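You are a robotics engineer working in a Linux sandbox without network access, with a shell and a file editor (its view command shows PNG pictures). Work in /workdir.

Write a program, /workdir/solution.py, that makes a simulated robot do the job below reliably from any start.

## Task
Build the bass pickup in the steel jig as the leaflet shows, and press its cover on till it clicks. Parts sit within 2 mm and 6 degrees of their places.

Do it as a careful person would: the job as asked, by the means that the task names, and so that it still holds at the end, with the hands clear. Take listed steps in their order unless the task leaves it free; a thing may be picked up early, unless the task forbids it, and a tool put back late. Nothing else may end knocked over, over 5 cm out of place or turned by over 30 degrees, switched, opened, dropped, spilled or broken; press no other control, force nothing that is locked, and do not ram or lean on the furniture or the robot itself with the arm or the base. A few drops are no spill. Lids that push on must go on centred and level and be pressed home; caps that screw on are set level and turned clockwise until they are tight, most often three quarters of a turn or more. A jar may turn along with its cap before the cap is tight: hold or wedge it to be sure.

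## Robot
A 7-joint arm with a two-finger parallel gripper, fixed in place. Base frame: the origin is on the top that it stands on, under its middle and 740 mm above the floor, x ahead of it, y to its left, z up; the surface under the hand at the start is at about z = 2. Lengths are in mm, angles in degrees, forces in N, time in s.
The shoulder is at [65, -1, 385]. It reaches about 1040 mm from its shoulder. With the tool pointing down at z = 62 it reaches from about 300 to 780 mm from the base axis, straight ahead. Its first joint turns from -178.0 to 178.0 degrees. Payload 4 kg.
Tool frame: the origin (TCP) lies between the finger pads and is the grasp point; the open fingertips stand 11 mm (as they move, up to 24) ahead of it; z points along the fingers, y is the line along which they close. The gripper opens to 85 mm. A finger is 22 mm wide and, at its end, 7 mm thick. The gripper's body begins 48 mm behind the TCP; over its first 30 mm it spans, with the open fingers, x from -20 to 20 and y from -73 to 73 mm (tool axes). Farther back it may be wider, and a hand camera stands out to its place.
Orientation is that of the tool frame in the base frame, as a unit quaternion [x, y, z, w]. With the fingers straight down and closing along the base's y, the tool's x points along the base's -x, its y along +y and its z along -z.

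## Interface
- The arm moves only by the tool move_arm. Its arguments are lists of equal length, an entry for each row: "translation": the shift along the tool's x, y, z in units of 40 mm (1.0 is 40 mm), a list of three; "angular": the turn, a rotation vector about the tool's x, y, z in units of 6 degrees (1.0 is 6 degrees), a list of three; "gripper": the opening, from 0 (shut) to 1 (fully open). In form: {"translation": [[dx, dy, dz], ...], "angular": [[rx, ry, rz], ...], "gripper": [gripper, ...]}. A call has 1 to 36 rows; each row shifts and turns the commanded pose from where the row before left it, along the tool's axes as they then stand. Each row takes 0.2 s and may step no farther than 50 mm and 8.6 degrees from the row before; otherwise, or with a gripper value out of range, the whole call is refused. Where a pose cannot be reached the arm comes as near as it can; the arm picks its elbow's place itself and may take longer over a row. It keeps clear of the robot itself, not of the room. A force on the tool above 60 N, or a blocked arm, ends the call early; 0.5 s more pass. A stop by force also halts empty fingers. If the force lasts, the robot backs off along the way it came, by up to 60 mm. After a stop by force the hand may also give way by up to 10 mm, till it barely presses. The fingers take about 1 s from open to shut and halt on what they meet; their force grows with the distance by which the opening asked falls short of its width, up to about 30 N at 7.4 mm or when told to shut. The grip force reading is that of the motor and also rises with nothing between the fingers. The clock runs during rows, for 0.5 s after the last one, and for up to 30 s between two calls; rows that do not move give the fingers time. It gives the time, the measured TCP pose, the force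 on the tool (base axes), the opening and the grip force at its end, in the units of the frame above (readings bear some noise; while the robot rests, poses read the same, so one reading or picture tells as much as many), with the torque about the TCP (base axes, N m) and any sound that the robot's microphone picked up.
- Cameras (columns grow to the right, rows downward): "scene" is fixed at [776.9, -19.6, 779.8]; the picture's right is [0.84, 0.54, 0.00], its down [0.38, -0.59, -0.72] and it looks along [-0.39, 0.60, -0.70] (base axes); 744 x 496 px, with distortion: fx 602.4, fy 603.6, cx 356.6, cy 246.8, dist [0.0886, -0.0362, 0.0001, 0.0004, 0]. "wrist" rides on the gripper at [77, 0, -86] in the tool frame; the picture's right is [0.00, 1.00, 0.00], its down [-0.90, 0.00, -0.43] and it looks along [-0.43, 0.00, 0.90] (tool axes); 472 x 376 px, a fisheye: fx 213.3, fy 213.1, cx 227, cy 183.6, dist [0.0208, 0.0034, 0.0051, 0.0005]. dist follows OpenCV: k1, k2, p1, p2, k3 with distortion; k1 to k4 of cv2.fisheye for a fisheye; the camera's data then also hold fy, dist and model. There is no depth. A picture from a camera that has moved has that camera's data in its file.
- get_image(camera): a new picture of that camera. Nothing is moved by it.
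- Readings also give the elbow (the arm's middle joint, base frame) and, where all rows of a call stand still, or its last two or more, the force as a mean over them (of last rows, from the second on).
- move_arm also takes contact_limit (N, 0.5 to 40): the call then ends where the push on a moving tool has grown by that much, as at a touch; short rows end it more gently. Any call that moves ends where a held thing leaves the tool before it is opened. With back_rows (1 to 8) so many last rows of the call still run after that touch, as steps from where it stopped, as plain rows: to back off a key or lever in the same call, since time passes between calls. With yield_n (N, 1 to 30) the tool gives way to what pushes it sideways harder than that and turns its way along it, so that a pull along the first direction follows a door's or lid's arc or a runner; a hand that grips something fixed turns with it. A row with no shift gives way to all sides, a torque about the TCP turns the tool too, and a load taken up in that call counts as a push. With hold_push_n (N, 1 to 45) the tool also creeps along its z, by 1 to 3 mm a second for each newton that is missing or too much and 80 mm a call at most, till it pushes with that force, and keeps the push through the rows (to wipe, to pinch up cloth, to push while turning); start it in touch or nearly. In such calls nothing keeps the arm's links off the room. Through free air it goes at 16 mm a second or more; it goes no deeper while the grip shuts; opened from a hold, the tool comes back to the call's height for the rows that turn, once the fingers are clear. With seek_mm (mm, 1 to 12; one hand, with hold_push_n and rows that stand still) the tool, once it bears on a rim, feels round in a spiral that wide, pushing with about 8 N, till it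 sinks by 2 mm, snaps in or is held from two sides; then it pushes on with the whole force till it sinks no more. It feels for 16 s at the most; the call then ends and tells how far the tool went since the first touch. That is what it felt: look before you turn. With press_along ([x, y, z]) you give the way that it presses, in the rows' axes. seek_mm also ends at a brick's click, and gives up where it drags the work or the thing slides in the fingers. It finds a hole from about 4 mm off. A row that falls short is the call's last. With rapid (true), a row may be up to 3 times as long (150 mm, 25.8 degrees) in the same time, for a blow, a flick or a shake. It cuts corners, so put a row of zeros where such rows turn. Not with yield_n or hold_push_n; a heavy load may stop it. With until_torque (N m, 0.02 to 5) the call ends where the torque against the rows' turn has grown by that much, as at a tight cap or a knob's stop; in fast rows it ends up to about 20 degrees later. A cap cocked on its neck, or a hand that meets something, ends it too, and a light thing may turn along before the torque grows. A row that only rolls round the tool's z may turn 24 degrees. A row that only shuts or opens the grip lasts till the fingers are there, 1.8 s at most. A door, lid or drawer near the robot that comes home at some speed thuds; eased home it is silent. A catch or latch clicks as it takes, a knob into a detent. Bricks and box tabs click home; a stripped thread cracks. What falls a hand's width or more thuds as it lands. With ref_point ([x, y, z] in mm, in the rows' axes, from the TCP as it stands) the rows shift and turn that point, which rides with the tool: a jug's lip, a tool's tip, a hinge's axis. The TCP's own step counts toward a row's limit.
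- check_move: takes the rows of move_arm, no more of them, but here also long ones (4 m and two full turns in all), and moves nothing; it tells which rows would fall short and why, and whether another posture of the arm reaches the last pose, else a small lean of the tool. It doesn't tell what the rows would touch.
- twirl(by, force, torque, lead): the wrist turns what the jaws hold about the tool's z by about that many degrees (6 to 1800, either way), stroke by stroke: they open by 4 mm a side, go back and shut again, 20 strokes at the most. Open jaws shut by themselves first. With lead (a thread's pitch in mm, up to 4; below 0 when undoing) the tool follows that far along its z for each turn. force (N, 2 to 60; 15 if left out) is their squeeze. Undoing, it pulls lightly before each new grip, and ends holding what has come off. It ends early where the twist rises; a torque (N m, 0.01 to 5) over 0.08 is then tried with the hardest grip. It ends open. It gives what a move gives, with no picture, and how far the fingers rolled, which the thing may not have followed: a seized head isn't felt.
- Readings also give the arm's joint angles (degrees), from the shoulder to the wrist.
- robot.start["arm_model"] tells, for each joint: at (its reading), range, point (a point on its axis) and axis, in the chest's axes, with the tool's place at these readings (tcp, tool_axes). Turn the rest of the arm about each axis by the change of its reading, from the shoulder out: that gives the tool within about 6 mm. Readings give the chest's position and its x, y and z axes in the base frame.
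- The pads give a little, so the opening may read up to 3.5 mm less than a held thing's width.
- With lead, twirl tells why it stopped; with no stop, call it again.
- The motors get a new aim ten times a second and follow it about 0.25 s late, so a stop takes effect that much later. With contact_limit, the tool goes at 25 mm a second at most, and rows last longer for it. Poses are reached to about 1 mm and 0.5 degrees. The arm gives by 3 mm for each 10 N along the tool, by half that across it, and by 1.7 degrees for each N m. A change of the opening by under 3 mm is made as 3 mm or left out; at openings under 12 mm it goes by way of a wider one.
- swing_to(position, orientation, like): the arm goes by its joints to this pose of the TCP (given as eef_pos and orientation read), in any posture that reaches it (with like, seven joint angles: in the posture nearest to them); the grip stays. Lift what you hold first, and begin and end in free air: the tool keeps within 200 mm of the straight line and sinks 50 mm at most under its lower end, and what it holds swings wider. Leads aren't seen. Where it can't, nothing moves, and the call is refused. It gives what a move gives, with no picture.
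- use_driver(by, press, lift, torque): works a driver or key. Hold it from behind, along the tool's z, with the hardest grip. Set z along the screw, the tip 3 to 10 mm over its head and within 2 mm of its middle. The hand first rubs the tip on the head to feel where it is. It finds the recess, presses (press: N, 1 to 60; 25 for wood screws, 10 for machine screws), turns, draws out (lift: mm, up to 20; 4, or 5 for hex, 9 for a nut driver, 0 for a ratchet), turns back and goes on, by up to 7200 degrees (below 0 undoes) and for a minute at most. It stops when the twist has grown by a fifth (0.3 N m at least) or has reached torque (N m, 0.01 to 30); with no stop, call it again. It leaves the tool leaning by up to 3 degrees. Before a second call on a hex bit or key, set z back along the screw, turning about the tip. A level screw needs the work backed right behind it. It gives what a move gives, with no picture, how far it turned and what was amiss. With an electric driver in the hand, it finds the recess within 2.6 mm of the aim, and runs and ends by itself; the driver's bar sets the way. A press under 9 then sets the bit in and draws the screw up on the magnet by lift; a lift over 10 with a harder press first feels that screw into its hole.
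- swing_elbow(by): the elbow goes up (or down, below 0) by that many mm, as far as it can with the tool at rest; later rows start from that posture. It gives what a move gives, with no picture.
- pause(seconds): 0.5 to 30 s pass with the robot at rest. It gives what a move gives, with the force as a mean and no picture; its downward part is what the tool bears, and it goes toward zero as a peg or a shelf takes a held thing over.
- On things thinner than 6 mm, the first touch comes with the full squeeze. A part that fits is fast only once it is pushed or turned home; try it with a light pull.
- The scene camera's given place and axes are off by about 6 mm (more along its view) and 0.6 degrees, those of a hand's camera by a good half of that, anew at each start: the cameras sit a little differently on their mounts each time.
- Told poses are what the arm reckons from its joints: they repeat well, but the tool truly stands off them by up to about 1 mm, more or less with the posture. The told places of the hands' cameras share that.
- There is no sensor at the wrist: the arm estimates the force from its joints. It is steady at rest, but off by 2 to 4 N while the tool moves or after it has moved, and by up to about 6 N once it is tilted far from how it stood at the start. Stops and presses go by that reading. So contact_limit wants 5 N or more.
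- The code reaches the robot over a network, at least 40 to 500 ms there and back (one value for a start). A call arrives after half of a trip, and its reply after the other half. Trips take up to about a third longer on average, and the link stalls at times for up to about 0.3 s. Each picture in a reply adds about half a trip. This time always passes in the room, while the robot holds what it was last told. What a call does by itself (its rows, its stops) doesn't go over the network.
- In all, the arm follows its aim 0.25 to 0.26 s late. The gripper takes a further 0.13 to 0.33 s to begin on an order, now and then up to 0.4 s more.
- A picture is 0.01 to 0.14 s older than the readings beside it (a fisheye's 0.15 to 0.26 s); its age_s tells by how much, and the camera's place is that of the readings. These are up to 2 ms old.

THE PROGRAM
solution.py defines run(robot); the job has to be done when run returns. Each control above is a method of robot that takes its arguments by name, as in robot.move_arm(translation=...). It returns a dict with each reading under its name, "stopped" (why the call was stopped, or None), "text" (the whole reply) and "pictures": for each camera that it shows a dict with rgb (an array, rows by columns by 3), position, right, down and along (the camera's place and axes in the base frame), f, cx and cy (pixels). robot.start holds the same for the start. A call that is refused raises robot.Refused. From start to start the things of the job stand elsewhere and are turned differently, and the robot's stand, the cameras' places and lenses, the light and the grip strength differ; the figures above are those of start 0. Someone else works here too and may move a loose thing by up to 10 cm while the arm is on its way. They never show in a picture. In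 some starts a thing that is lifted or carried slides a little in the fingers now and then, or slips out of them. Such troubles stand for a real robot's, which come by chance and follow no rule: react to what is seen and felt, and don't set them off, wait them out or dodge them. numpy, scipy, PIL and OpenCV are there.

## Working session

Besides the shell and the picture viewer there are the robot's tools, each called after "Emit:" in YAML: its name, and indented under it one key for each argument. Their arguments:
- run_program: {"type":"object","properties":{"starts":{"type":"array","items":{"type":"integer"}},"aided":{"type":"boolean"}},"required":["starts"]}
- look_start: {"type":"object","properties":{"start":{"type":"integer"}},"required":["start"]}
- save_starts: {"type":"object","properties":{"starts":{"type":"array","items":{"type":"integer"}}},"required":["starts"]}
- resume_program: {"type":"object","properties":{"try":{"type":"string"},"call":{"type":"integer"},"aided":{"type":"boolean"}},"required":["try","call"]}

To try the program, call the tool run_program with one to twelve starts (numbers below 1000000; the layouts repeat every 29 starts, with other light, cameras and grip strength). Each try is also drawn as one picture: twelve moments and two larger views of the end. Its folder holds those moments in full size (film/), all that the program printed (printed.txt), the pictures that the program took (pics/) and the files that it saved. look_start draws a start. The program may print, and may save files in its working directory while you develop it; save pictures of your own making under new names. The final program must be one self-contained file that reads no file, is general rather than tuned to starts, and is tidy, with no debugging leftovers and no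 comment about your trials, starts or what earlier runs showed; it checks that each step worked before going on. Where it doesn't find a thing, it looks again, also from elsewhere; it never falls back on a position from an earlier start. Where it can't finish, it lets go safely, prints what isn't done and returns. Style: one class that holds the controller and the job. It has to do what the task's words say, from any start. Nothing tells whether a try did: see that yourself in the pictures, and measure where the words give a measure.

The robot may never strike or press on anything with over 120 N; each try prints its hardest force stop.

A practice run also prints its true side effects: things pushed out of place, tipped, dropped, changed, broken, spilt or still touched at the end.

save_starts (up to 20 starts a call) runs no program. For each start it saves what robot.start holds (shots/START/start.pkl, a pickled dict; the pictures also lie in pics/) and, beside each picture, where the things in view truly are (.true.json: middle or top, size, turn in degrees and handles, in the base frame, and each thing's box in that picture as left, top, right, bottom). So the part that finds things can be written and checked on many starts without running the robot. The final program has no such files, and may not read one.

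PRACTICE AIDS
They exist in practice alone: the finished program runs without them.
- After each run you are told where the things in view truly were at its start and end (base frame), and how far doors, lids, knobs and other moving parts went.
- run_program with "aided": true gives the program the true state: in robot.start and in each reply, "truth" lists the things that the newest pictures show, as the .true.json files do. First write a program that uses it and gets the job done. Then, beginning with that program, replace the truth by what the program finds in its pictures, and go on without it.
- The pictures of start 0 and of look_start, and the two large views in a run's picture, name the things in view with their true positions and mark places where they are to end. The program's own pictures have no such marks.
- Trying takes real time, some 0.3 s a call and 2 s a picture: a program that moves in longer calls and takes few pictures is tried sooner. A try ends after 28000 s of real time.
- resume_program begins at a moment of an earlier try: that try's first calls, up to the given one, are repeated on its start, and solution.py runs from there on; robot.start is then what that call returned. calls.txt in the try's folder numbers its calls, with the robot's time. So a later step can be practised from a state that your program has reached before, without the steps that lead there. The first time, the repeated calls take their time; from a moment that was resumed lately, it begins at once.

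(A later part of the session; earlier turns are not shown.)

Emit:
run_program:
  starts: [235,236,237,238,239,240,241,242,243,244,245,246]
  aided: false

```text
start 235: the program ran to its end; ended at 463 s after 237 calls; force stops 0; side effects: none; picture: runs/039_start235/film.png
truly, at the start (base frame, mm): pickup jig middle [445.0, 430.0, 23.0], turned 90.0 degrees; bar magnet middle [345.0, 265.0, 21.0], turned 90.0 degrees; base plate middle [352.0, 494.0, 22.0], turned -99.0 degrees; wound coil middle [547.0, 395.0, 14.0], turned -47.0 degrees; wound coil middle [437.0, 572.0, 17.0], turned 48.0 degrees; pole piece middle [281.0, 186.0, 12.0], turned -87.0 degrees; pole piece middle [337.0, 204.0, 20.0], turned -170.0 degrees; pole piece middle [420.0, 207.0, 20.0], turned 91.0 degrees; pole piece middle [379.0, 260.0, 20.0], turned -96.0 degrees; pole piece middle [550.0, 302.0, 12.0], turned 137.0 degrees; pole piece middle [307.0, 581.0, 20.0], turned 51.0 degrees; pole piece middle [391.0, 317.0, 20.0], turned 167.0 degrees; pole piece middle [277.0, 405.0, 12.0], turned 27.0 degrees; bass pickup cover middle [537.0, 618.0, 17.0], turned 149.0 degrees; leaflet middle [-9.0, 457.0, 133.0], turned 94.0 degrees
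truly, at the end (base frame, mm): pickup jig middle [446.0, 430.0, 23.0], turned 90.0 degrees; base plate middle [446.0, 431.0, 34.0], turned -90.0 degrees; pole piece middle [435.0, 440.0, 38.0], turned -103.0 degrees; pole piece middle [435.0, 459.0, 38.0], turned -176.0 degrees; pole piece middle [457.0, 403.0, 38.0], turned 151.0 degrees; pole piece middle [457.0, 459.0, 38.0], turned -123.0 degrees; pole piece middle [457.0, 440.0, 38.0], turned 147.0 degrees; pole piece middle [435.0, 403.0, 38.0], turned 78.0 degrees; pole piece middle [435.0, 421.0, 38.0], turned -135.0 degrees; pole piece middle [457.0, 422.0, 38.0], turned 37.0 degrees; bass pickup cover middle [446.0, 431.0, 38.0], turned -90.0 degrees; blue job board middle [415.0, 430.0, 10.0], turned 90.0 degrees; polish bottle middle [480.0, 130.0, 52.0], turned 90.0 degrees; fret oil bottle middle [549.0, 130.0, 43.0], turned 90.0 degrees; pick tin middle [472.0, 55.0, 30.0], turned 90.0 degrees; orange duster middle [330.0, 68.0, 22.0], its own corners [[281.0, 36.0, 1.0], [255.0, 108.0, 3.0], [375.0, 38.0, 31.0], [395.0, -5.0, 1.0]], 20% lying open
The pickup is built and its cover has clicked.

start 236: the program ran to its end; ended at 472 s after 241 calls; force stops 0; side effects: none; picture: runs/039_start236/film.png
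truly, at the start (base frame, mm): pickup jig middle [529.0, 472.0, 23.0], turned -24.0 degrees; bar magnet middle [345.0, 265.0, 21.0], turned 90.0 degrees; base plate middle [362.0, 470.0, 23.0], turned 176.0 degrees; wound coil middle [526.0, 635.0, 17.0], turned 14.0 degrees; wound coil middle [410.0, 659.0, 17.0], turned -168.0 degrees; pole piece middle [284.0, 182.0, 12.0], turned 5.0 degrees; pole piece middle [499.0, 357.0, 20.0], turned 167.0 degrees; pole piece middle [543.0, 215.0, 12.0], turned -71.0 degrees; pole piece middle [447.0, 378.0, 20.0], turned 135.0 degrees; pole piece middle [403.0, 296.0, 20.0], turned -101.0 degrees; pole piece middle [531.0, 350.0, 20.0], turned -135.0 degrees; pole piece middle [434.0, 286.0, 20.0], turned 105.0 degrees; pole piece middle [315.0, 565.0, 20.0], turned 122.0 degrees; bass pickup cover middle [296.0, 623.0, 18.0], turned -163.0 degrees; polish bottle middle [480.0, 130.0, 52.0], turned 90.0 degrees; fret oil bottle middle [549.0, 130.0, 43.0], turned 90.0 degrees
truly, at the end (base frame, mm): pickup jig middle [530.0, 472.0, 23.0], turned -24.0 degrees; base plate middle [530.0, 473.0, 34.0], turned 156.0 degrees; pole piece middle [561.0, 471.0, 38.0], turned 64.0 degrees; pole piece middle [526.0, 486.0, 38.0], turned 94.0 degrees; pole piece middle [535.0, 459.0, 38.0], turned -58.0 degrees; pole piece middle [500.0, 474.0, 38.0], turned 114.0 degrees; pole piece middle [543.0, 479.0, 38.0], turned -158.0 degrees; pole piece middle [517.0, 467.0, 38.0], turned -109.0 degrees; pole piece middle [509.0, 494.0, 38.0], turned 41.0 degrees; pole piece middle [552.0, 451.0, 38.0], turned 121.0 degrees; bass pickup cover middle [530.0, 473.0, 38.0], turned 157.0 degrees; blue job board middle [415.0, 430.0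, 10.0], turned 90.0 degrees; fret oil bottle middle [549.0, 130.0, 43.0], turned 90.0 degrees; polish bottle middle [480.0, 130.0, 52.0], turned 90.0 degrees; maple caddy middle [415.0, 808.0, 13.0], turned 90.0 degrees; wax jar middle [549.0, 55.0, 25.0], turned 90.0 degrees
The pickup is built and its cover has clicked.

start 237: the program ran to its end; ended at 411 s after 231 calls; force stops 0; side effects: none; picture: runs/039_start237/film.png
truly, at the start (base frame, mm): pickup jig middle [463.0, 473.0, 23.0], turned 127.0 degrees; bar magnet middle [295.0, 315.0, 21.0], turned 90.0 degrees; base plate middle [233.0, 485.0, 14.0], turned 176.0 degrees; wound coil middle [504.0, 654.0, 14.0], turned 143.0 degrees; wound coil middle [357.0, 669.0, 17.0], turned -32.0 degrees; pole piece middle [232.0, 265.0, 12.0], turned -153.0 degrees; pole piece middle [326.0, 530.0, 20.0], turned 106.0 degrees; pole piece middle [502.0, 337.0, 12.0], turned 90.0 degrees; pole piece middle [233.0, 340.0, 12.0], turned -3.0 degrees; pole piece middle [281.0, 402.0, 20.0], turned 21.0 degrees; pole piece middle [348.0, 567.0, 20.0], turned 64.0 degrees; pole piece middle [353.0, 421.0, 20.0], turned 175.0 degrees; pole piece middle [456.0, 602.0, 20.0], turned 115.0 degrees; bass pickup cover middle [246.0, 673.0, 18.0], turned 136.0 degrees; leaflet middle [-72.0, 511.0, 133.0], turned 84.0 degrees
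truly, at the end (base frame, mm): pickup jig middle [464.0, 473.0, 23.0], turned 127.0 degrees; base plate middle [463.0, 474.0, 34.0], turned -53.0 degrees; pole piece middle [438.0, 491.0, 38.0], turned -142.0 degrees; pole piece middle [455.0, 504.0, 38.0], turned 94.0 degrees; pole piece middle [467.0, 488.0, 38.0], turned 96.0 degrees; pole piece middle [461.0, 460.0, 38.0], turned 70.0 degrees; pole piece middle [478.0, 473.0, 38.0], turned 29.0 degrees; pole piece middle [490.0, 458.0, 38.0], turned 75.0 degrees; pole piece middle [472.0, 445.0, 38.0], turned -98.0 degrees; pole piece middle [449.0, 476.0, 38.0], turned 6.0 degrees; bass pickup cover middle [463.0, 474.0, 38.0], turned 127.0 degrees; blue job board middle [365.0, 480.0, 10.0], turned 90.0 degrees; polish bottle middle [430.0, 180.0, 52.0], turned 90.0 degrees; fret oil bottle middle [499.0, 180.0, 43.0], turned 90.0 degrees; pick tin middle [422.0, 105.0, 30.0], turned 90.0 degrees; wax jar middle [499.0, 105.0, 25.0], turned 90.0 degrees
The pickup is built and its cover has clicked.

start 238: the program ran to its end; ended at 412 s after 230 calls; force stops 0; side effects: none; picture: runs/039_start238/film.png
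truly, at the start (base frame, mm): pickup jig middle [395.0, 480.0, 23.0], turned 90.0 degrees; bar magnet middle [295.0, 315.0, 21.0], turned 90.0 degrees; base plate middle [421.0, 274.0, 22.0], turned -89.0 degrees; wound coil middle [476.0, 592.0, 17.0], turned -166.0 degrees; wound coil middle [406.0, 667.0, 17.0], turned -142.0 degrees; pole piece middle [386.0, 353.0, 20.0], turned 2.0 degrees; pole piece middle [226.0, 396.0, 12.0], turned -146.0 degrees; pole piece middle [255.0, 257.0, 20.0], turned -163.0 degrees; pole piece middle [461.0, 466.0, 20.0], turned 112.0 degrees; pole piece middle [227.0, 482.0, 12.0], turned 106.0 degrees; pole piece middle [361.0, 361.0, 20.0], turned -143.0 degrees; pole piece middle [503.0, 439.0, 12.0], turned 119.0 degrees; pole piece middle [297.0, 382.0, 20.0], turned 4.0 degrees; bass pickup cover middle [279.0, 639.0, 18.0], turned -177.0 degrees; leaflet middle [-103.0, 575.0, 133.0], turned 78.0 degrees; blue job board middle [365.0, 480.0, 10.0], turned 90.0 degrees
truly, at the end (base frame, mm): pickup jig middle [395.0, 480.0, 23.0], turned 90.0 degrees; base plate middle [396.0, 481.0, 34.0], turned -90.0 degrees; pole piece middle [385.0, 509.0, 38.0], turned 16.0 degrees; pole piece middle [385.0, 452.0, 38.0], turned -172.0 degrees; pole piece middle [406.0, 509.0, 38.0], turned -151.0 degrees; pole piece middle [406.0, 490.0, 38.0], turned 167.0 degrees; pole piece middle [406.0, 471.0, 38.0], turned 135.0 degrees; pole piece middle [385.0, 490.0, 38.0], turned -103.0 degrees; pole piece middle [385.0, 471.0, 38.0], turned 138.0 degrees; pole piece middle [406.0, 452.0, 38.0], turned 25.0 degrees; bass pickup cover middle [396.0, 481.0, 38.0], turned -90.0 degrees; blue job board middle [365.0, 480.0, 10.0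], turned 90.0 degrees; polish bottle middle [430.0, 180.0, 52.0], turned 90.0 degrees; fret oil bottle middle [499.0, 180.0, 43.0], turned 90.0 degrees; pick tin middle [422.0, 105.0, 30.0], turned 90.0 degrees; orange duster middle [280.0, 118.0, 22.0], its own corners [[231.0, 86.0, 1.0], [205.0, 158.0, 3.0], [325.0, 88.0, 31.0], [345.0, 45.0, 1.0]], 20% lying open
The pickup is built and its cover has clicked.

start 239: the program ran to its end; ended at 439 s after 250 calls; force stops 0; side effects: none; picture: runs/039_start239/film.png
truly, at the start (base frame, mm): pickup jig middle [435.0, 418.0, 23.0], turned 78.0 degrees; bar magnet middle [245.0, 265.0, 21.0], turned 90.0 degrees; base plate middle [210.0, 414.0, 21.0], turned -11.0 degrees; wound coil middle [446.0, 643.0, 12.0], turned 90.0 degrees; wound coil middle [188.0, 571.0, 14.0], turned 105.0 degrees; pole piece middle [427.0, 306.0, 20.0], turned -39.0 degrees; pole piece middle [231.0, 196.0, 20.0], turned -64.0 degrees; pole piece middle [390.0, 535.0, 20.0], turned 59.0 degrees; pole piece middle [369.0, 171.0, 12.0], turned 67.0 degrees; pole piece middle [302.0, 303.0, 20.0], turned 157.0 degrees; pole piece middle [209.0, 329.0, 20.0], turned -114.0 degrees; pole piece middle [177.0, 326.0, 12.0], turned -121.0 degrees; pole piece middle [177.0, 493.0, 12.0], turned 134.0 degrees; bass pickup cover middle [326.0, 611.0, 18.0], turned 86.0 degrees; blue job board middle [315.0, 430.0, 10.0], turned 90.0 degrees; polish bottle middle [380.0, 130.0, 52.0], turned 90.0 degrees
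truly, at the end (base frame, mm): pickup jig middle [437.0, 418.0, 23.0], turned 79.0 degrees; base plate middle [439.0, 417.0, 33.0], turned 79.0 degrees; pole piece middle [449.0, 406.0, 36.0], turned -38.0 degrees; pole piece middle [428.0, 411.0, 39.0], turned -60.0 degrees; pole piece middle [453.0, 425.0, 35.0], turned 15.0 degrees; pole piece middle [445.0, 388.0, 36.0], turned -89.0 degrees; pole piece middle [424.0, 392.0, 39.0], turned -170.0 degrees; pole piece middle [432.0, 429.0, 38.0], turned -102.0 degrees; pole piece middle [435.0, 448.0, 38.0], turned -118.0 degrees; pole piece middle [456.0, 444.0, 35.0], turned 62.0 degrees; bass pickup cover middle [440.0, 417.0, 38.0], turned 78.0 degrees; blue job board middle [315.0, 430.0, 10.0], turned 90.0 degrees; fret oil bottle middle [449.0, 130.0, 43.0], turned 90.0 degrees; polish bottle middle [380.0, 130.0, 52.0], turned 90.0 degrees; wax jar middle [449.0, 55.0, 25.0], turned 90.0 degrees; pick tin middle [372.0, 55.0, 30.0], turned 90.0 degrees
The pickup is built and its cover has clicked.

start 240: the program ran to its end; ended at 495 s after 286 calls; force stops 0; side effects: none; picture: runs/039_start240/film.png
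truly, at the start (base frame, mm): pickup jig middle [445.0, 480.0, 23.0], turned 90.0 degrees; bar magnet middle [345.0, 315.0, 21.0], turned 90.0 degrees; base plate middle [312.0, 464.0, 21.0], turned 2.0 degrees; wound coil middle [548.0, 560.0, 14.0], turned 6.0 degrees; wound coil middle [529.0, 703.0, 17.0], turned -147.0 degrees; pole piece middle [421.0, 379.0, 20.0], turned -66.0 degrees; pole piece middle [380.0, 372.0, 20.0], turned -111.0 degrees; pole piece middle [286.0, 377.0, 12.0], turned -27.0 degrees; pole piece middle [545.0, 420.0, 7.0], turned -90.0 degrees; pole piece middle [424.0, 341.0, 20.0], turned -94.0 degrees; pole piece middle [310.0, 587.0, 20.0], turned 71.0 degrees; pole piece middle [459.0, 232.0, 7.0], turned 0.0 degrees; pole piece middle [474.0, 326.0, 20.0], turned -73.0 degrees; bass pickup cover middle [340.0, 669.0, 18.0], turned 25.0 degrees; polish bottle middle [480.0, 180.0, 52.0], turned 90.0 degrees; orange duster middle [330.0, 118.0, 22.0], its own corners [[281.0, 86.0, 1.0], [255.0, 158.0, 3.0], [375.0, 88.0, 31.0], [395.0, 45.0, 1.0]], 20% lying open
truly, at the end (base frame, mm): pickup jig middle [445.0, 480.0, 23.0], turned 90.0 degrees; base plate middle [446.0, 481.0, 34.0], turned 90.0 degrees; pole piece middle [457.0, 491.0, 38.0], turned -11.0 degrees; pole piece middle [435.0, 471.0, 38.0], turned -126.0 degrees; pole piece middle [457.0, 453.0, 38.0], turned -38.0 degrees; pole piece middle [436.0, 509.0, 38.0], turned -110.0 degrees; pole piece middle [436.0, 490.0, 38.0], turned -90.0 degrees; pole piece middle [435.0, 452.0, 38.0], turned 32.0 degrees; pole piece middle [457.0, 510.0, 38.0], turned -165.0 degrees; pole piece middle [457.0, 472.0, 38.0], turned -19.0 degrees; bass pickup cover middle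 [446.0, 481.0, 38.0], turned 89.0 degrees; blue job board middle [415.0, 480.0, 10.0], turned 90.0 degrees; polish bottle middle [480.0, 180.0, 52.0], turned 90.0 degrees; fret oil bottle middle [549.0, 180.0, 43.0], turned 90.0 degrees; pick tin middle [472.0, 105.0, 30.0], turned 90.0 degrees; orange duster middle [330.0, 118.0, 22.0], its own corners [[281.0, 86.0, 1.0], [255.0, 158.0, 3.0], [375.0, 88.0, 31.0], [395.0, 45.0, 1.0]], 20% lying open
Setback: the pole is not where it was.
The pickup is built and its cover has clicked.

start 241: the program ran to its end; ended at 446 s after 240 calls; force stops 0; side effects: none; picture: runs/039_start241/film.png
truly, at the start (base frame, mm): pickup jig middle [345.0, 480.0, 23.0], turned 90.0 degrees; bar magnet middle [245.0, 315.0, 21.0], turned 90.0 degrees; base plate middle [206.0, 507.0, 22.0], turned 48.0 degrees; wound coil middle [429.0, 700.0, 17.0], turned -66.0 degrees; wound coil middle [449.0, 597.0, 14.0], turned 56.0 degrees; pole piece middle [327.0, 358.0, 20.0], turned -123.0 degrees; pole piece middle [385.0, 230.0, 12.0], turned 160.0 degrees; pole piece middle [394.0, 375.0, 20.0], turned -169.0 degrees; pole piece middle [330.0, 580.0, 20.0], turned -76.0 degrees; pole piece middle [306.0, 312.0, 20.0], turned 173.0 degrees; pole piece middle [207.0, 377.0, 20.0], turned 137.0 degrees; pole piece middle [216.0, 232.0, 12.0], turned 103.0 degrees; pole piece middle [245.0, 629.0, 20.0], turned 80.0 degrees; bass pickup cover middle [182.0, 670.0, 16.0], turned -121.0 degrees; leaflet middle [-54.0, 520.0, 133.0], turned 91.0 degrees
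truly, at the end (base frame, mm): pickup jig middle [345.0, 480.0, 23.0], turned 90.0 degrees; base plate middle [346.0, 480.0, 34.0], turned 90.0 degrees; pole piece middle [356.0, 453.0, 38.0], turned -102.0 degrees; pole piece middle [356.0, 490.0, 38.0], turned 152.0 degrees; pole piece middle [335.0, 490.0, 38.0], turned -171.0 degrees; pole piece middle [356.0, 509.0, 38.0], turned -45.0 degrees; pole piece middle [335.0, 509.0, 38.0], turned -179.0 degrees; pole piece middle [335.0, 452.0, 38.0], turned 91.0 degrees; pole piece middle [356.0, 471.0, 38.0], turned 91.0 degrees; pole piece middle [335.0, 471.0, 38.0], turned 81.0 degrees; bass pickup cover middle [346.0, 480.0, 38.0], turned -90.0 degrees; blue job board middle [315.0, 480.0, 10.0], turned 90.0 degrees; polish bottle middle [380.0, 180.0, 52.0], turned 90.0 degrees; fret oil bottle middle [449.0, 180.0, 43.0], turned 90.0 degrees; pick tin middle [372.0, 105.0, 30.0], turned 90.0 degrees; leaflet middle [-54.0, 520.0, 133.0], turned 91.0 degrees
The pickup is built and its cover has clicked.

start 242: the program ran to its end; ended at 530 s after 272 calls; force stops 0; side effects: none; picture: runs/039_start242/film.png
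truly, at the start (base frame, mm): pickup jig middle [445.0, 480.0, 23.0], turned 90.0 degrees; bar magnet middle [345.0, 315.0, 21.0], turned 90.0 degrees; base plate middle [288.0, 527.0, 19.0], turned 158.0 degrees; wound coil middle [522.0, 650.0, 17.0], turned -57.0 degrees; wound coil middle [302.0, 690.0, 17.0], turned -114.0 degrees; pole piece middle [554.0, 356.0, 12.0], turned -97.0 degrees; pole piece middle [546.0, 499.0, 7.0], turned -91.0 degrees; pole piece middle [447.0, 324.0, 20.0], turned -24.0 degrees; pole piece middle [520.0, 432.0, 20.0], turned -145.0 degrees; pole piece middle [543.0, 303.0, 12.0], turned -8.0 degrees; pole piece middle [317.0, 390.0, 20.0], turned 163.0 degrees; pole piece middle [378.0, 553.0, 20.0], turned -104.0 degrees; pole piece middle [407.0, 265.0, 20.0], turned -158.0 degrees; bass pickup cover middle [438.0, 663.0, 18.0], turned -106.0 degrees; polish bottle middle [480.0, 180.0, 52.0], turned 90.0 degrees; fret oil bottle middle [549.0, 180.0, 43.0], turned 90.0 degrees
truly, at the end (base frame, mm): pickup jig middle [445.0, 480.0, 23.0], turned 90.0 degrees; base plate middle [446.0, 480.0, 34.0], turned 90.0 degrees; pole piece middle [435.0, 470.0, 38.0], turned -100.0 degrees; pole piece middle [435.0, 509.0, 38.0], turned -16.0 degrees; pole piece middle [435.0, 489.0, 38.0], turned -5.0 degrees; pole piece middle [435.0, 451.0, 38.0], turned -180.0 degrees; pole piece middle [457.0, 489.0, 38.0], turned 45.0 degrees; pole piece middle [456.0, 451.0, 38.0], turned 167.0 degrees; pole piece middle [457.0, 470.0, 38.0], turned -78.0 degrees; pole piece middle [457.0, 508.0, 38.0], turned -103.0 degrees; bass pickup cover middle [446.0, 480.0, 38.0], turned -91.0 degrees; blue job board middle [415.0, 480.0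, 10.0], turned 90.0 degrees; polish bottle middle [480.0, 180.0, 52.0], turned 90.0 degrees; fret oil bottle middle [549.0, 180.0, 43.0], turned 90.0 degrees; pick tin middle [472.0, 105.0, 30.0], turned 90.0 degrees; orange duster middle [330.0, 118.0, 22.0], its own corners [[281.0, 86.0, 1.0], [255.0, 158.0, 3.0], [375.0, 88.0, 31.0], [395.0, 45.0, 1.0]], 20% lying open
Setback: the pole is not where it was.
The pickup is built and its cover has clicked.

start 243: the program ran to its end; ended at 745 s after 400 calls; force stops 0; side effects: none; picture: runs/039_start243/film.png
truly, at the start (base frame, mm): pickup jig middle [466.0, 462.0, 23.0], turned -3.0 degrees; bar magnet middle [295.0, 365.0, 21.0], turned 90.0 degrees; base plate middle [246.0, 524.0, 18.0], turned 84.0 degrees; wound coil middle [478.0, 733.0, 17.0], turned 43.0 degrees; wound coil middle [395.0, 695.0, 17.0], turned 90.0 degrees; pole piece middle [456.0, 572.0, 20.0], turned -112.0 degrees; pole piece middle [427.0, 549.0, 20.0], turned -150.0 degrees; pole piece middle [339.0, 388.0, 20.0], turned -85.0 degrees; pole piece middle [500.0, 542.0, 12.0], turned 19.0 degrees; pole piece middle [234.0, 430.0, 7.0], turned 90.0 degrees; pole piece middle [235.0, 370.0, 7.0], turned -90.0 degrees; pole piece middle [334.0, 437.0, 20.0], turned 133.0 degrees; pole piece middle [451.0, 317.0, 21.0], turned 92.0 degrees; bass pickup cover middle [304.0, 629.0, 18.0], turned 4.0 degrees; blue job board middle [365.0, 530.0, 10.0], turned 90.0 degrees; polish bottle middle [430.0, 230.0, 52.0], turned 90.0 degrees
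truly, at the end (base frame, mm): pickup jig middle [467.0, 463.0, 23.0], turned -2.0 degrees; base plate middle [467.0, 463.0, 34.0], turned -2.0 degrees; pole piece middle [477.0, 473.0, 38.0], turned -170.0 degrees; pole piece middle [476.0, 452.0, 38.0], turned -163.0 degrees; pole piece middle [495.0, 451.0, 38.0], turned -48.0 degrees; pole piece middle [496.0, 473.0, 38.0], turned 21.0 degrees; pole piece middle [439.0, 475.0, 38.0], turned -20.0 degrees; pole piece middle [438.0, 454.0, 38.0], turned -172.0 degrees; pole piece middle [458.0, 474.0, 38.0], turned 72.0 degrees; pole piece middle [457.0, 453.0, 38.0], turned 60.0 degrees; bass pickup cover middle [467.0, 463.0, 38.0], turned -3.0 degrees; blue job board middle [365.0, 530.0, 10.0], turned 90.0 degrees; polish bottle middle [430.0, 230.0, 52.0], turned 90.0 degrees; fret oil bottle middle [499.0, 230.0, 43.0], turned 90.0 degrees; wax jar middle [499.0, 155.0, 25.0], turned 90.0 degrees; pick tin middle [422.0, 155.0, 30.0], turned 90.0 degrees
Setback: the pole would not go in.
Setback: stopped in row 8: the held thing left the tool; the commanded pose is now the measured one.
Setback: stopped in row 6: the held thing left the tool; the commanded pose is now the measured one.
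Setback: stopped in row 7: the held thing left the tool; the commanded pose is now the measured one.
The pickup is built and its cover has clicked.

start 244: the program ran to its end; ended at 666 s after 323 calls; force stops 0; side effects: none; picture: runs/039_start244/film.png
truly, at the start (base frame, mm): pickup jig middle [421.0, 519.0, 23.0], turned 90.0 degrees; bar magnet middle [345.0, 365.0, 21.0], turned 90.0 degrees; base plate middle [292.0, 523.0, 18.0], turned -29.0 degrees; wound coil middle [311.0, 618.0, 17.0], turned -2.0 degrees; wound coil middle [490.0, 674.0, 17.0], turned -169.0 degrees; pole piece middle [525.0, 599.0, 20.0], turned -171.0 degrees; pole piece middle [504.0, 271.0, 12.0], turned -92.0 degrees; pole piece middle [559.0, 284.0, 12.0], turned -123.0 degrees; pole piece middle [554.0, 541.0, 12.0], turned 170.0 degrees; pole piece middle [447.0, 288.0, 12.0], turned -110.0 degrees; pole piece middle [283.0, 408.0, 12.0], turned 41.0 degrees; pole piece middle [397.0, 385.0, 20.0], turned 25.0 degrees; pole piece middle [527.0, 479.0, 20.0], turned -141.0 degrees; bass pickup cover middle [288.0, 718.0, 17.0], turned 37.0 degrees; polish bottle middle [480.0, 230.0, 52.0], turned 90.0 degrees; orange duster middle [330.0, 168.0, 22.0], its own corners [[281.0, 136.0, 1.0], [255.0, 208.0, 3.0], [375.0, 138.0, 31.0], [395.0, 95.0, 1.0]], 20% lying open
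truly, at the end (base frame, mm): pickup jig middle [421.0, 519.0, 23.0], turned 91.0 degrees; base plate middle [422.0, 520.0, 34.0], turned -90.0 degrees; pole piece middle [432.0, 510.0, 38.0], turned -139.0 degrees; pole piece middle [411.0, 548.0, 38.0], turned -42.0 degrees; pole piece middle [411.0, 491.0, 38.0], turned 179.0 degrees; pole piece middle [433.0, 491.0, 38.0], turned -163.0 degrees; pole piece middle [411.0, 529.0, 38.0], turned -129.0 degrees; pole piece middle [432.0, 530.0, 38.0], turned 72.0 degrees; pole piece middle [432.0, 549.0, 38.0], turned 77.0 degrees; pole piece middle [411.0, 510.0, 38.0], turned -130.0 degrees; bass pickup cover middle [422.0, 520.0, 38.0], turned 91.0 degrees; blue job board middle [415.0, 530.0, 10.0], turned 90.0 degrees; polish bottle middle [480.0, 230.0, 52.0], turned 90.0 degrees; fret oil bottle middle [549.0, 230.0, 43.0], turned 90.0 degrees; orange duster middle [330.0, 168.0, 22.0], its own corners [[281.0, 136.0, 1.0], [255.0, 208.0, 3.0], [375.0, 138.0, 31.0], [395.0, 95.0, 1.0]], 20% lying open; pick tin middle [472.0, 155.0, 30.0], turned 90.0 degrees
Setback: stopped in row 8: the held thing left the tool; the commanded pose is now the measured one.
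Setback: stopped in row 7: the held thing left the tool; the commanded pose is now the measured one.
A plate lies amiss and has to be taken up again.
Setback: the coil is not where it was.
The pickup is built and its cover has clicked.

start 245: the program ran to its end; ended at 529 s after 244 calls; force stops 0; side effects: none; picture: runs/039_start245/film.png
truly, at the start (base frame, mm): pickup jig middle [348.0, 611.0, 23.0], turned -89.0 degrees; bar magnet middle [245.0, 415.0, 21.0], turned 90.0 degrees; base plate middle [258.0, 589.0, 23.0], turned -95.0 degrees; wound coil middle [449.0, 516.0, 9.0], turned -99.0 degrees; wound coil middle [419.0, 673.0, 17.0], turned -97.0 degrees; pole piece middle [356.0, 332.0, 7.0], turned 180.0 degrees; pole piece middle [182.0, 560.0, 12.0], turned 45.0 degrees; pole piece middle [203.0, 459.0, 20.0], turned -7.0 degrees; pole piece middle [176.0, 658.0, 12.0], turned 35.0 degrees; pole piece middle [215.0, 490.0, 20.0], turned 50.0 degrees; pole piece middle [287.0, 471.0, 20.0], turned -35.0 degrees; pole piece middle [186.0, 355.0, 12.0], turned -81.0 degrees; pole piece middle [329.0, 725.0, 20.0], turned 177.0 degrees; bass pickup cover middle [323.0, 781.0, 18.0], turned -166.0 degrees; leaflet middle [-148.0, 685.0, 133.0], turned 100.0 degrees
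truly, at the end (base frame, mm): pickup jig middle [348.0, 611.0, 23.0], turned -89.0 degrees; base plate middle [349.0, 612.0, 34.0], turned -89.0 degrees; pole piece middle [337.0, 640.0, 38.0], turned -128.0 degrees; pole piece middle [360.0, 603.0, 38.0], turned 60.0 degrees; pole piece middle [359.0, 622.0, 38.0], turned 11.0 degrees; pole piece middle [360.0, 584.0, 38.0], turned 10.0 degrees; pole piece middle [338.0, 603.0, 38.0], turned 51.0 degrees; pole piece middle [337.0, 622.0, 38.0], turned -2.0 degrees; pole piece middle [338.0, 584.0, 38.0], turned -101.0 degrees; pole piece middle [358.0, 641.0, 38.0], turned 168.0 degrees; bass pickup cover middle [349.0, 612.0, 38.0], turned -89.0 degrees; blue job board middle [315.0, 580.0, 10.0], turned 90.0 degrees; polish bottle middle [380.0, 280.0, 52.0], turned 90.0 degrees; fret oil bottle middle [449.0, 280.0, 43.0], turned 90.0 degrees; maple caddy middle [315.0, 958.0, 13.0], turned 90.0 degrees; pick tin middle [372.0, 205.0, 30.0], turned 90.0 degrees
The pickup is built and its cover has clicked.

start 246: the program ran to its end; ended at 460 s after 241 calls; force stops 0; side effects: none; picture: runs/039_start246/film.png
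truly, at the start (base frame, mm): pickup jig middle [395.0, 430.0, 23.0], turned 90.0 degrees; bar magnet middle [295.0, 265.0, 21.0], turned 90.0 degrees; base plate middle [268.0, 443.0, 24.0], turned 52.0 degrees; wound coil middle [307.0, 557.0, 17.0], turned -2.0 degrees; wound coil middle [287.0, 646.0, 17.0], turned -144.0 degrees; pole piece middle [504.0, 258.0, 12.0], turned -135.0 degrees; pole piece middle [331.0, 311.0, 20.0], turned 57.0 degrees; pole piece middle [501.0, 645.0, 12.0], turned -143.0 degrees; pole piece middle [254.0, 297.0, 20.0], turned -126.0 degrees; pole piece middle [378.0, 298.0, 20.0], turned -15.0 degrees; pole piece middle [456.0, 313.0, 20.0], turned -132.0 degrees; pole piece middle [278.0, 180.0, 7.0], turned 180.0 degrees; pole piece middle [321.0, 173.0, 12.0], turned -84.0 degrees; bass pickup cover middle [497.0, 381.0, 16.0], turned -128.0 degrees; polish bottle middle [430.0, 130.0, 52.0], turned 90.0 degrees; fret oil bottle middle [499.0, 130.0, 43.0], turned 90.0 degrees
truly, at the end (base frame, mm): pickup jig middle [395.0, 430.0, 23.0], turned 90.0 degrees; base plate middle [396.0, 431.0, 34.0], turned 90.0 degrees; pole piece middle [407.0, 402.0, 38.0], turned -121.0 degrees; pole piece middle [407.0, 421.0, 38.0], turned 107.0 degrees; pole piece middle [385.0, 421.0, 38.0], turned 145.0 degrees; pole piece middle [407.0, 460.0, 38.0], turned -77.0 degrees; pole piece middle [385.0, 402.0, 38.0], turned -24.0 degrees; pole piece middle [407.0, 440.0, 38.0], turned -74.0 degrees; pole piece middle [386.0, 460.0, 38.0], turned -101.0 degrees; pole piece middle [385.0, 440.0, 38.0], turned -42.0 degrees; bass pickup cover middle [396.0, 431.0, 38.0], turned -90.0 degrees; blue job board middle [365.0, 430.0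, 10.0], turned 90.0 degrees; polish bottle middle [430.0, 130.0, 52.0], turned 90.0 degrees; fret oil bottle middle [499.0, 130.0, 43.0], turned 90.0 degrees; pick tin middle [422.0, 55.0, 30.0], turned 90.0 degrees; orange duster middle [280.0, 68.0, 22.0], its own corners [[231.0, 36.0, 1.0], [205.0, 108.0, 3.0], [325.0, 38.0, 31.0], [345.0, -5.0, 1.0]], 20% lying open
The pickup is built and its cover has clicked.
```

```bash
cd /workdir && cmp solution.py tmp/final_v10.py && echo same && python -m py_compile solution.py && wc -l solution.py && grep -nE "truth|open\(|dbg|pickle|imwrite" solution.py; ls runs | tail -14; for s in 240 242 243 244; do echo "== $s"; cat runs/039_start$s/printed.txt; done
```

```text
same
1609 solution.py
038_start185
038_start233
039_start235
039_start236
039_start237
039_start238
039_start239
039_start240
039_start241
039_start242
039_start243
039_start244
039_start245
039_start246
== 240
Setback: the pole is not where it was.
The pickup is built and its cover has clicked.
== 242
Setback: the pole is not where it was.
The pickup is built and its cover has clicked.
== 243
Setback: the pole would not go in.
Setback: stopped in row 8: the held thing left the tool; the commanded pose is now the measured one.
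Setback: stopped in row 6: the held thing left the tool; the commanded pose is now the measured one.
Setback: stopped in row 7: the held thing left the tool; the commanded pose is now the measured one.
The pickup is built and its cover has clicked.
== 244
Setback: stopped in row 8: the held thing left the tool; the commanded pose is now the measured one.
Setback: stopped in row 7: the held thing left the tool; the commanded pose is now the measured one.
A plate lies amiss and has to be taken up again.
Setback: the coil is not where it was.
The pickup is built and its cover has clicked.
```

View /workdir/runs/039_start244/film.png

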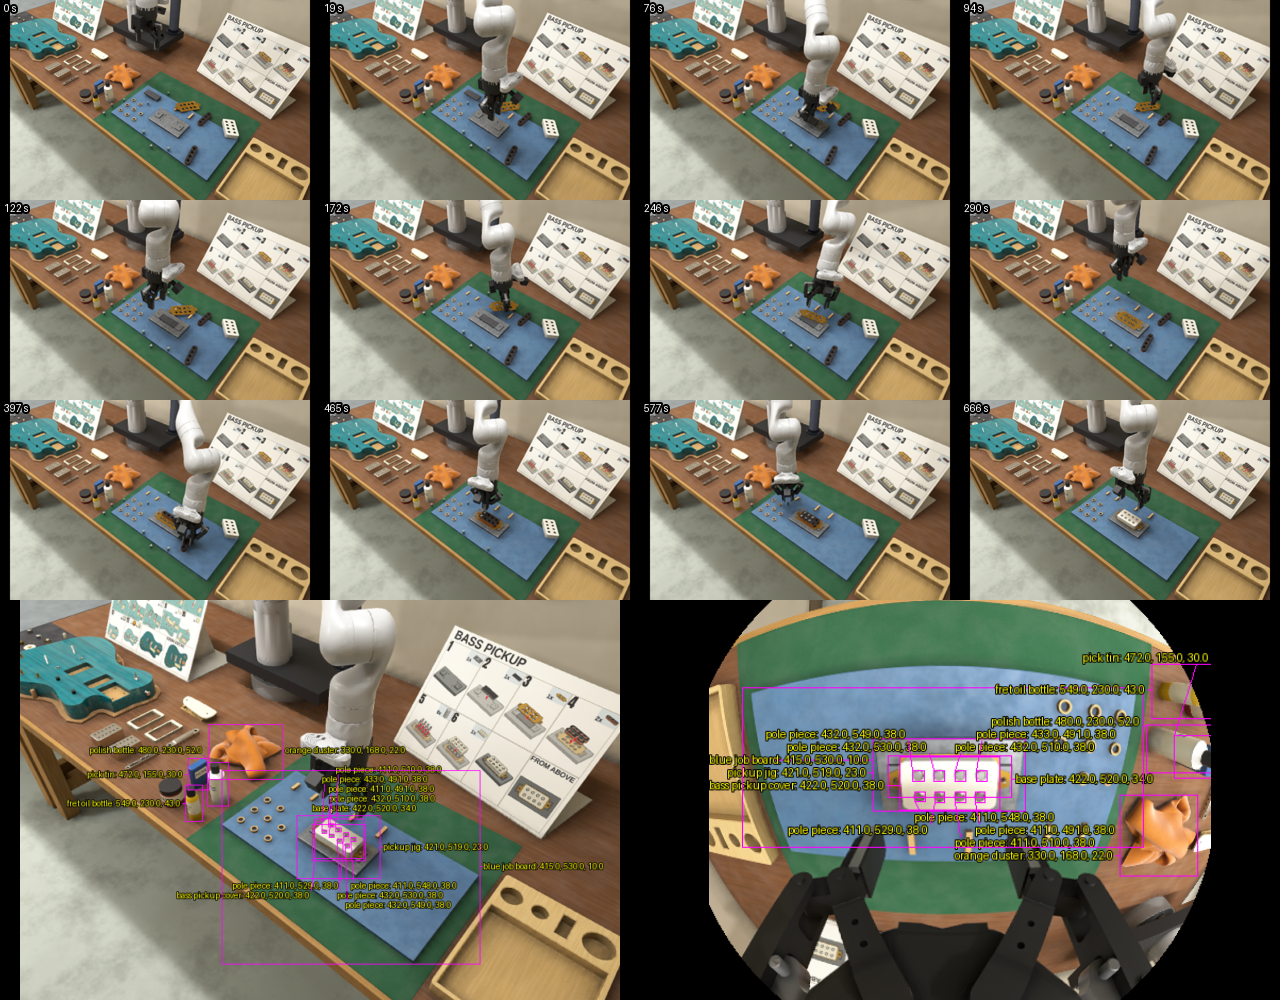

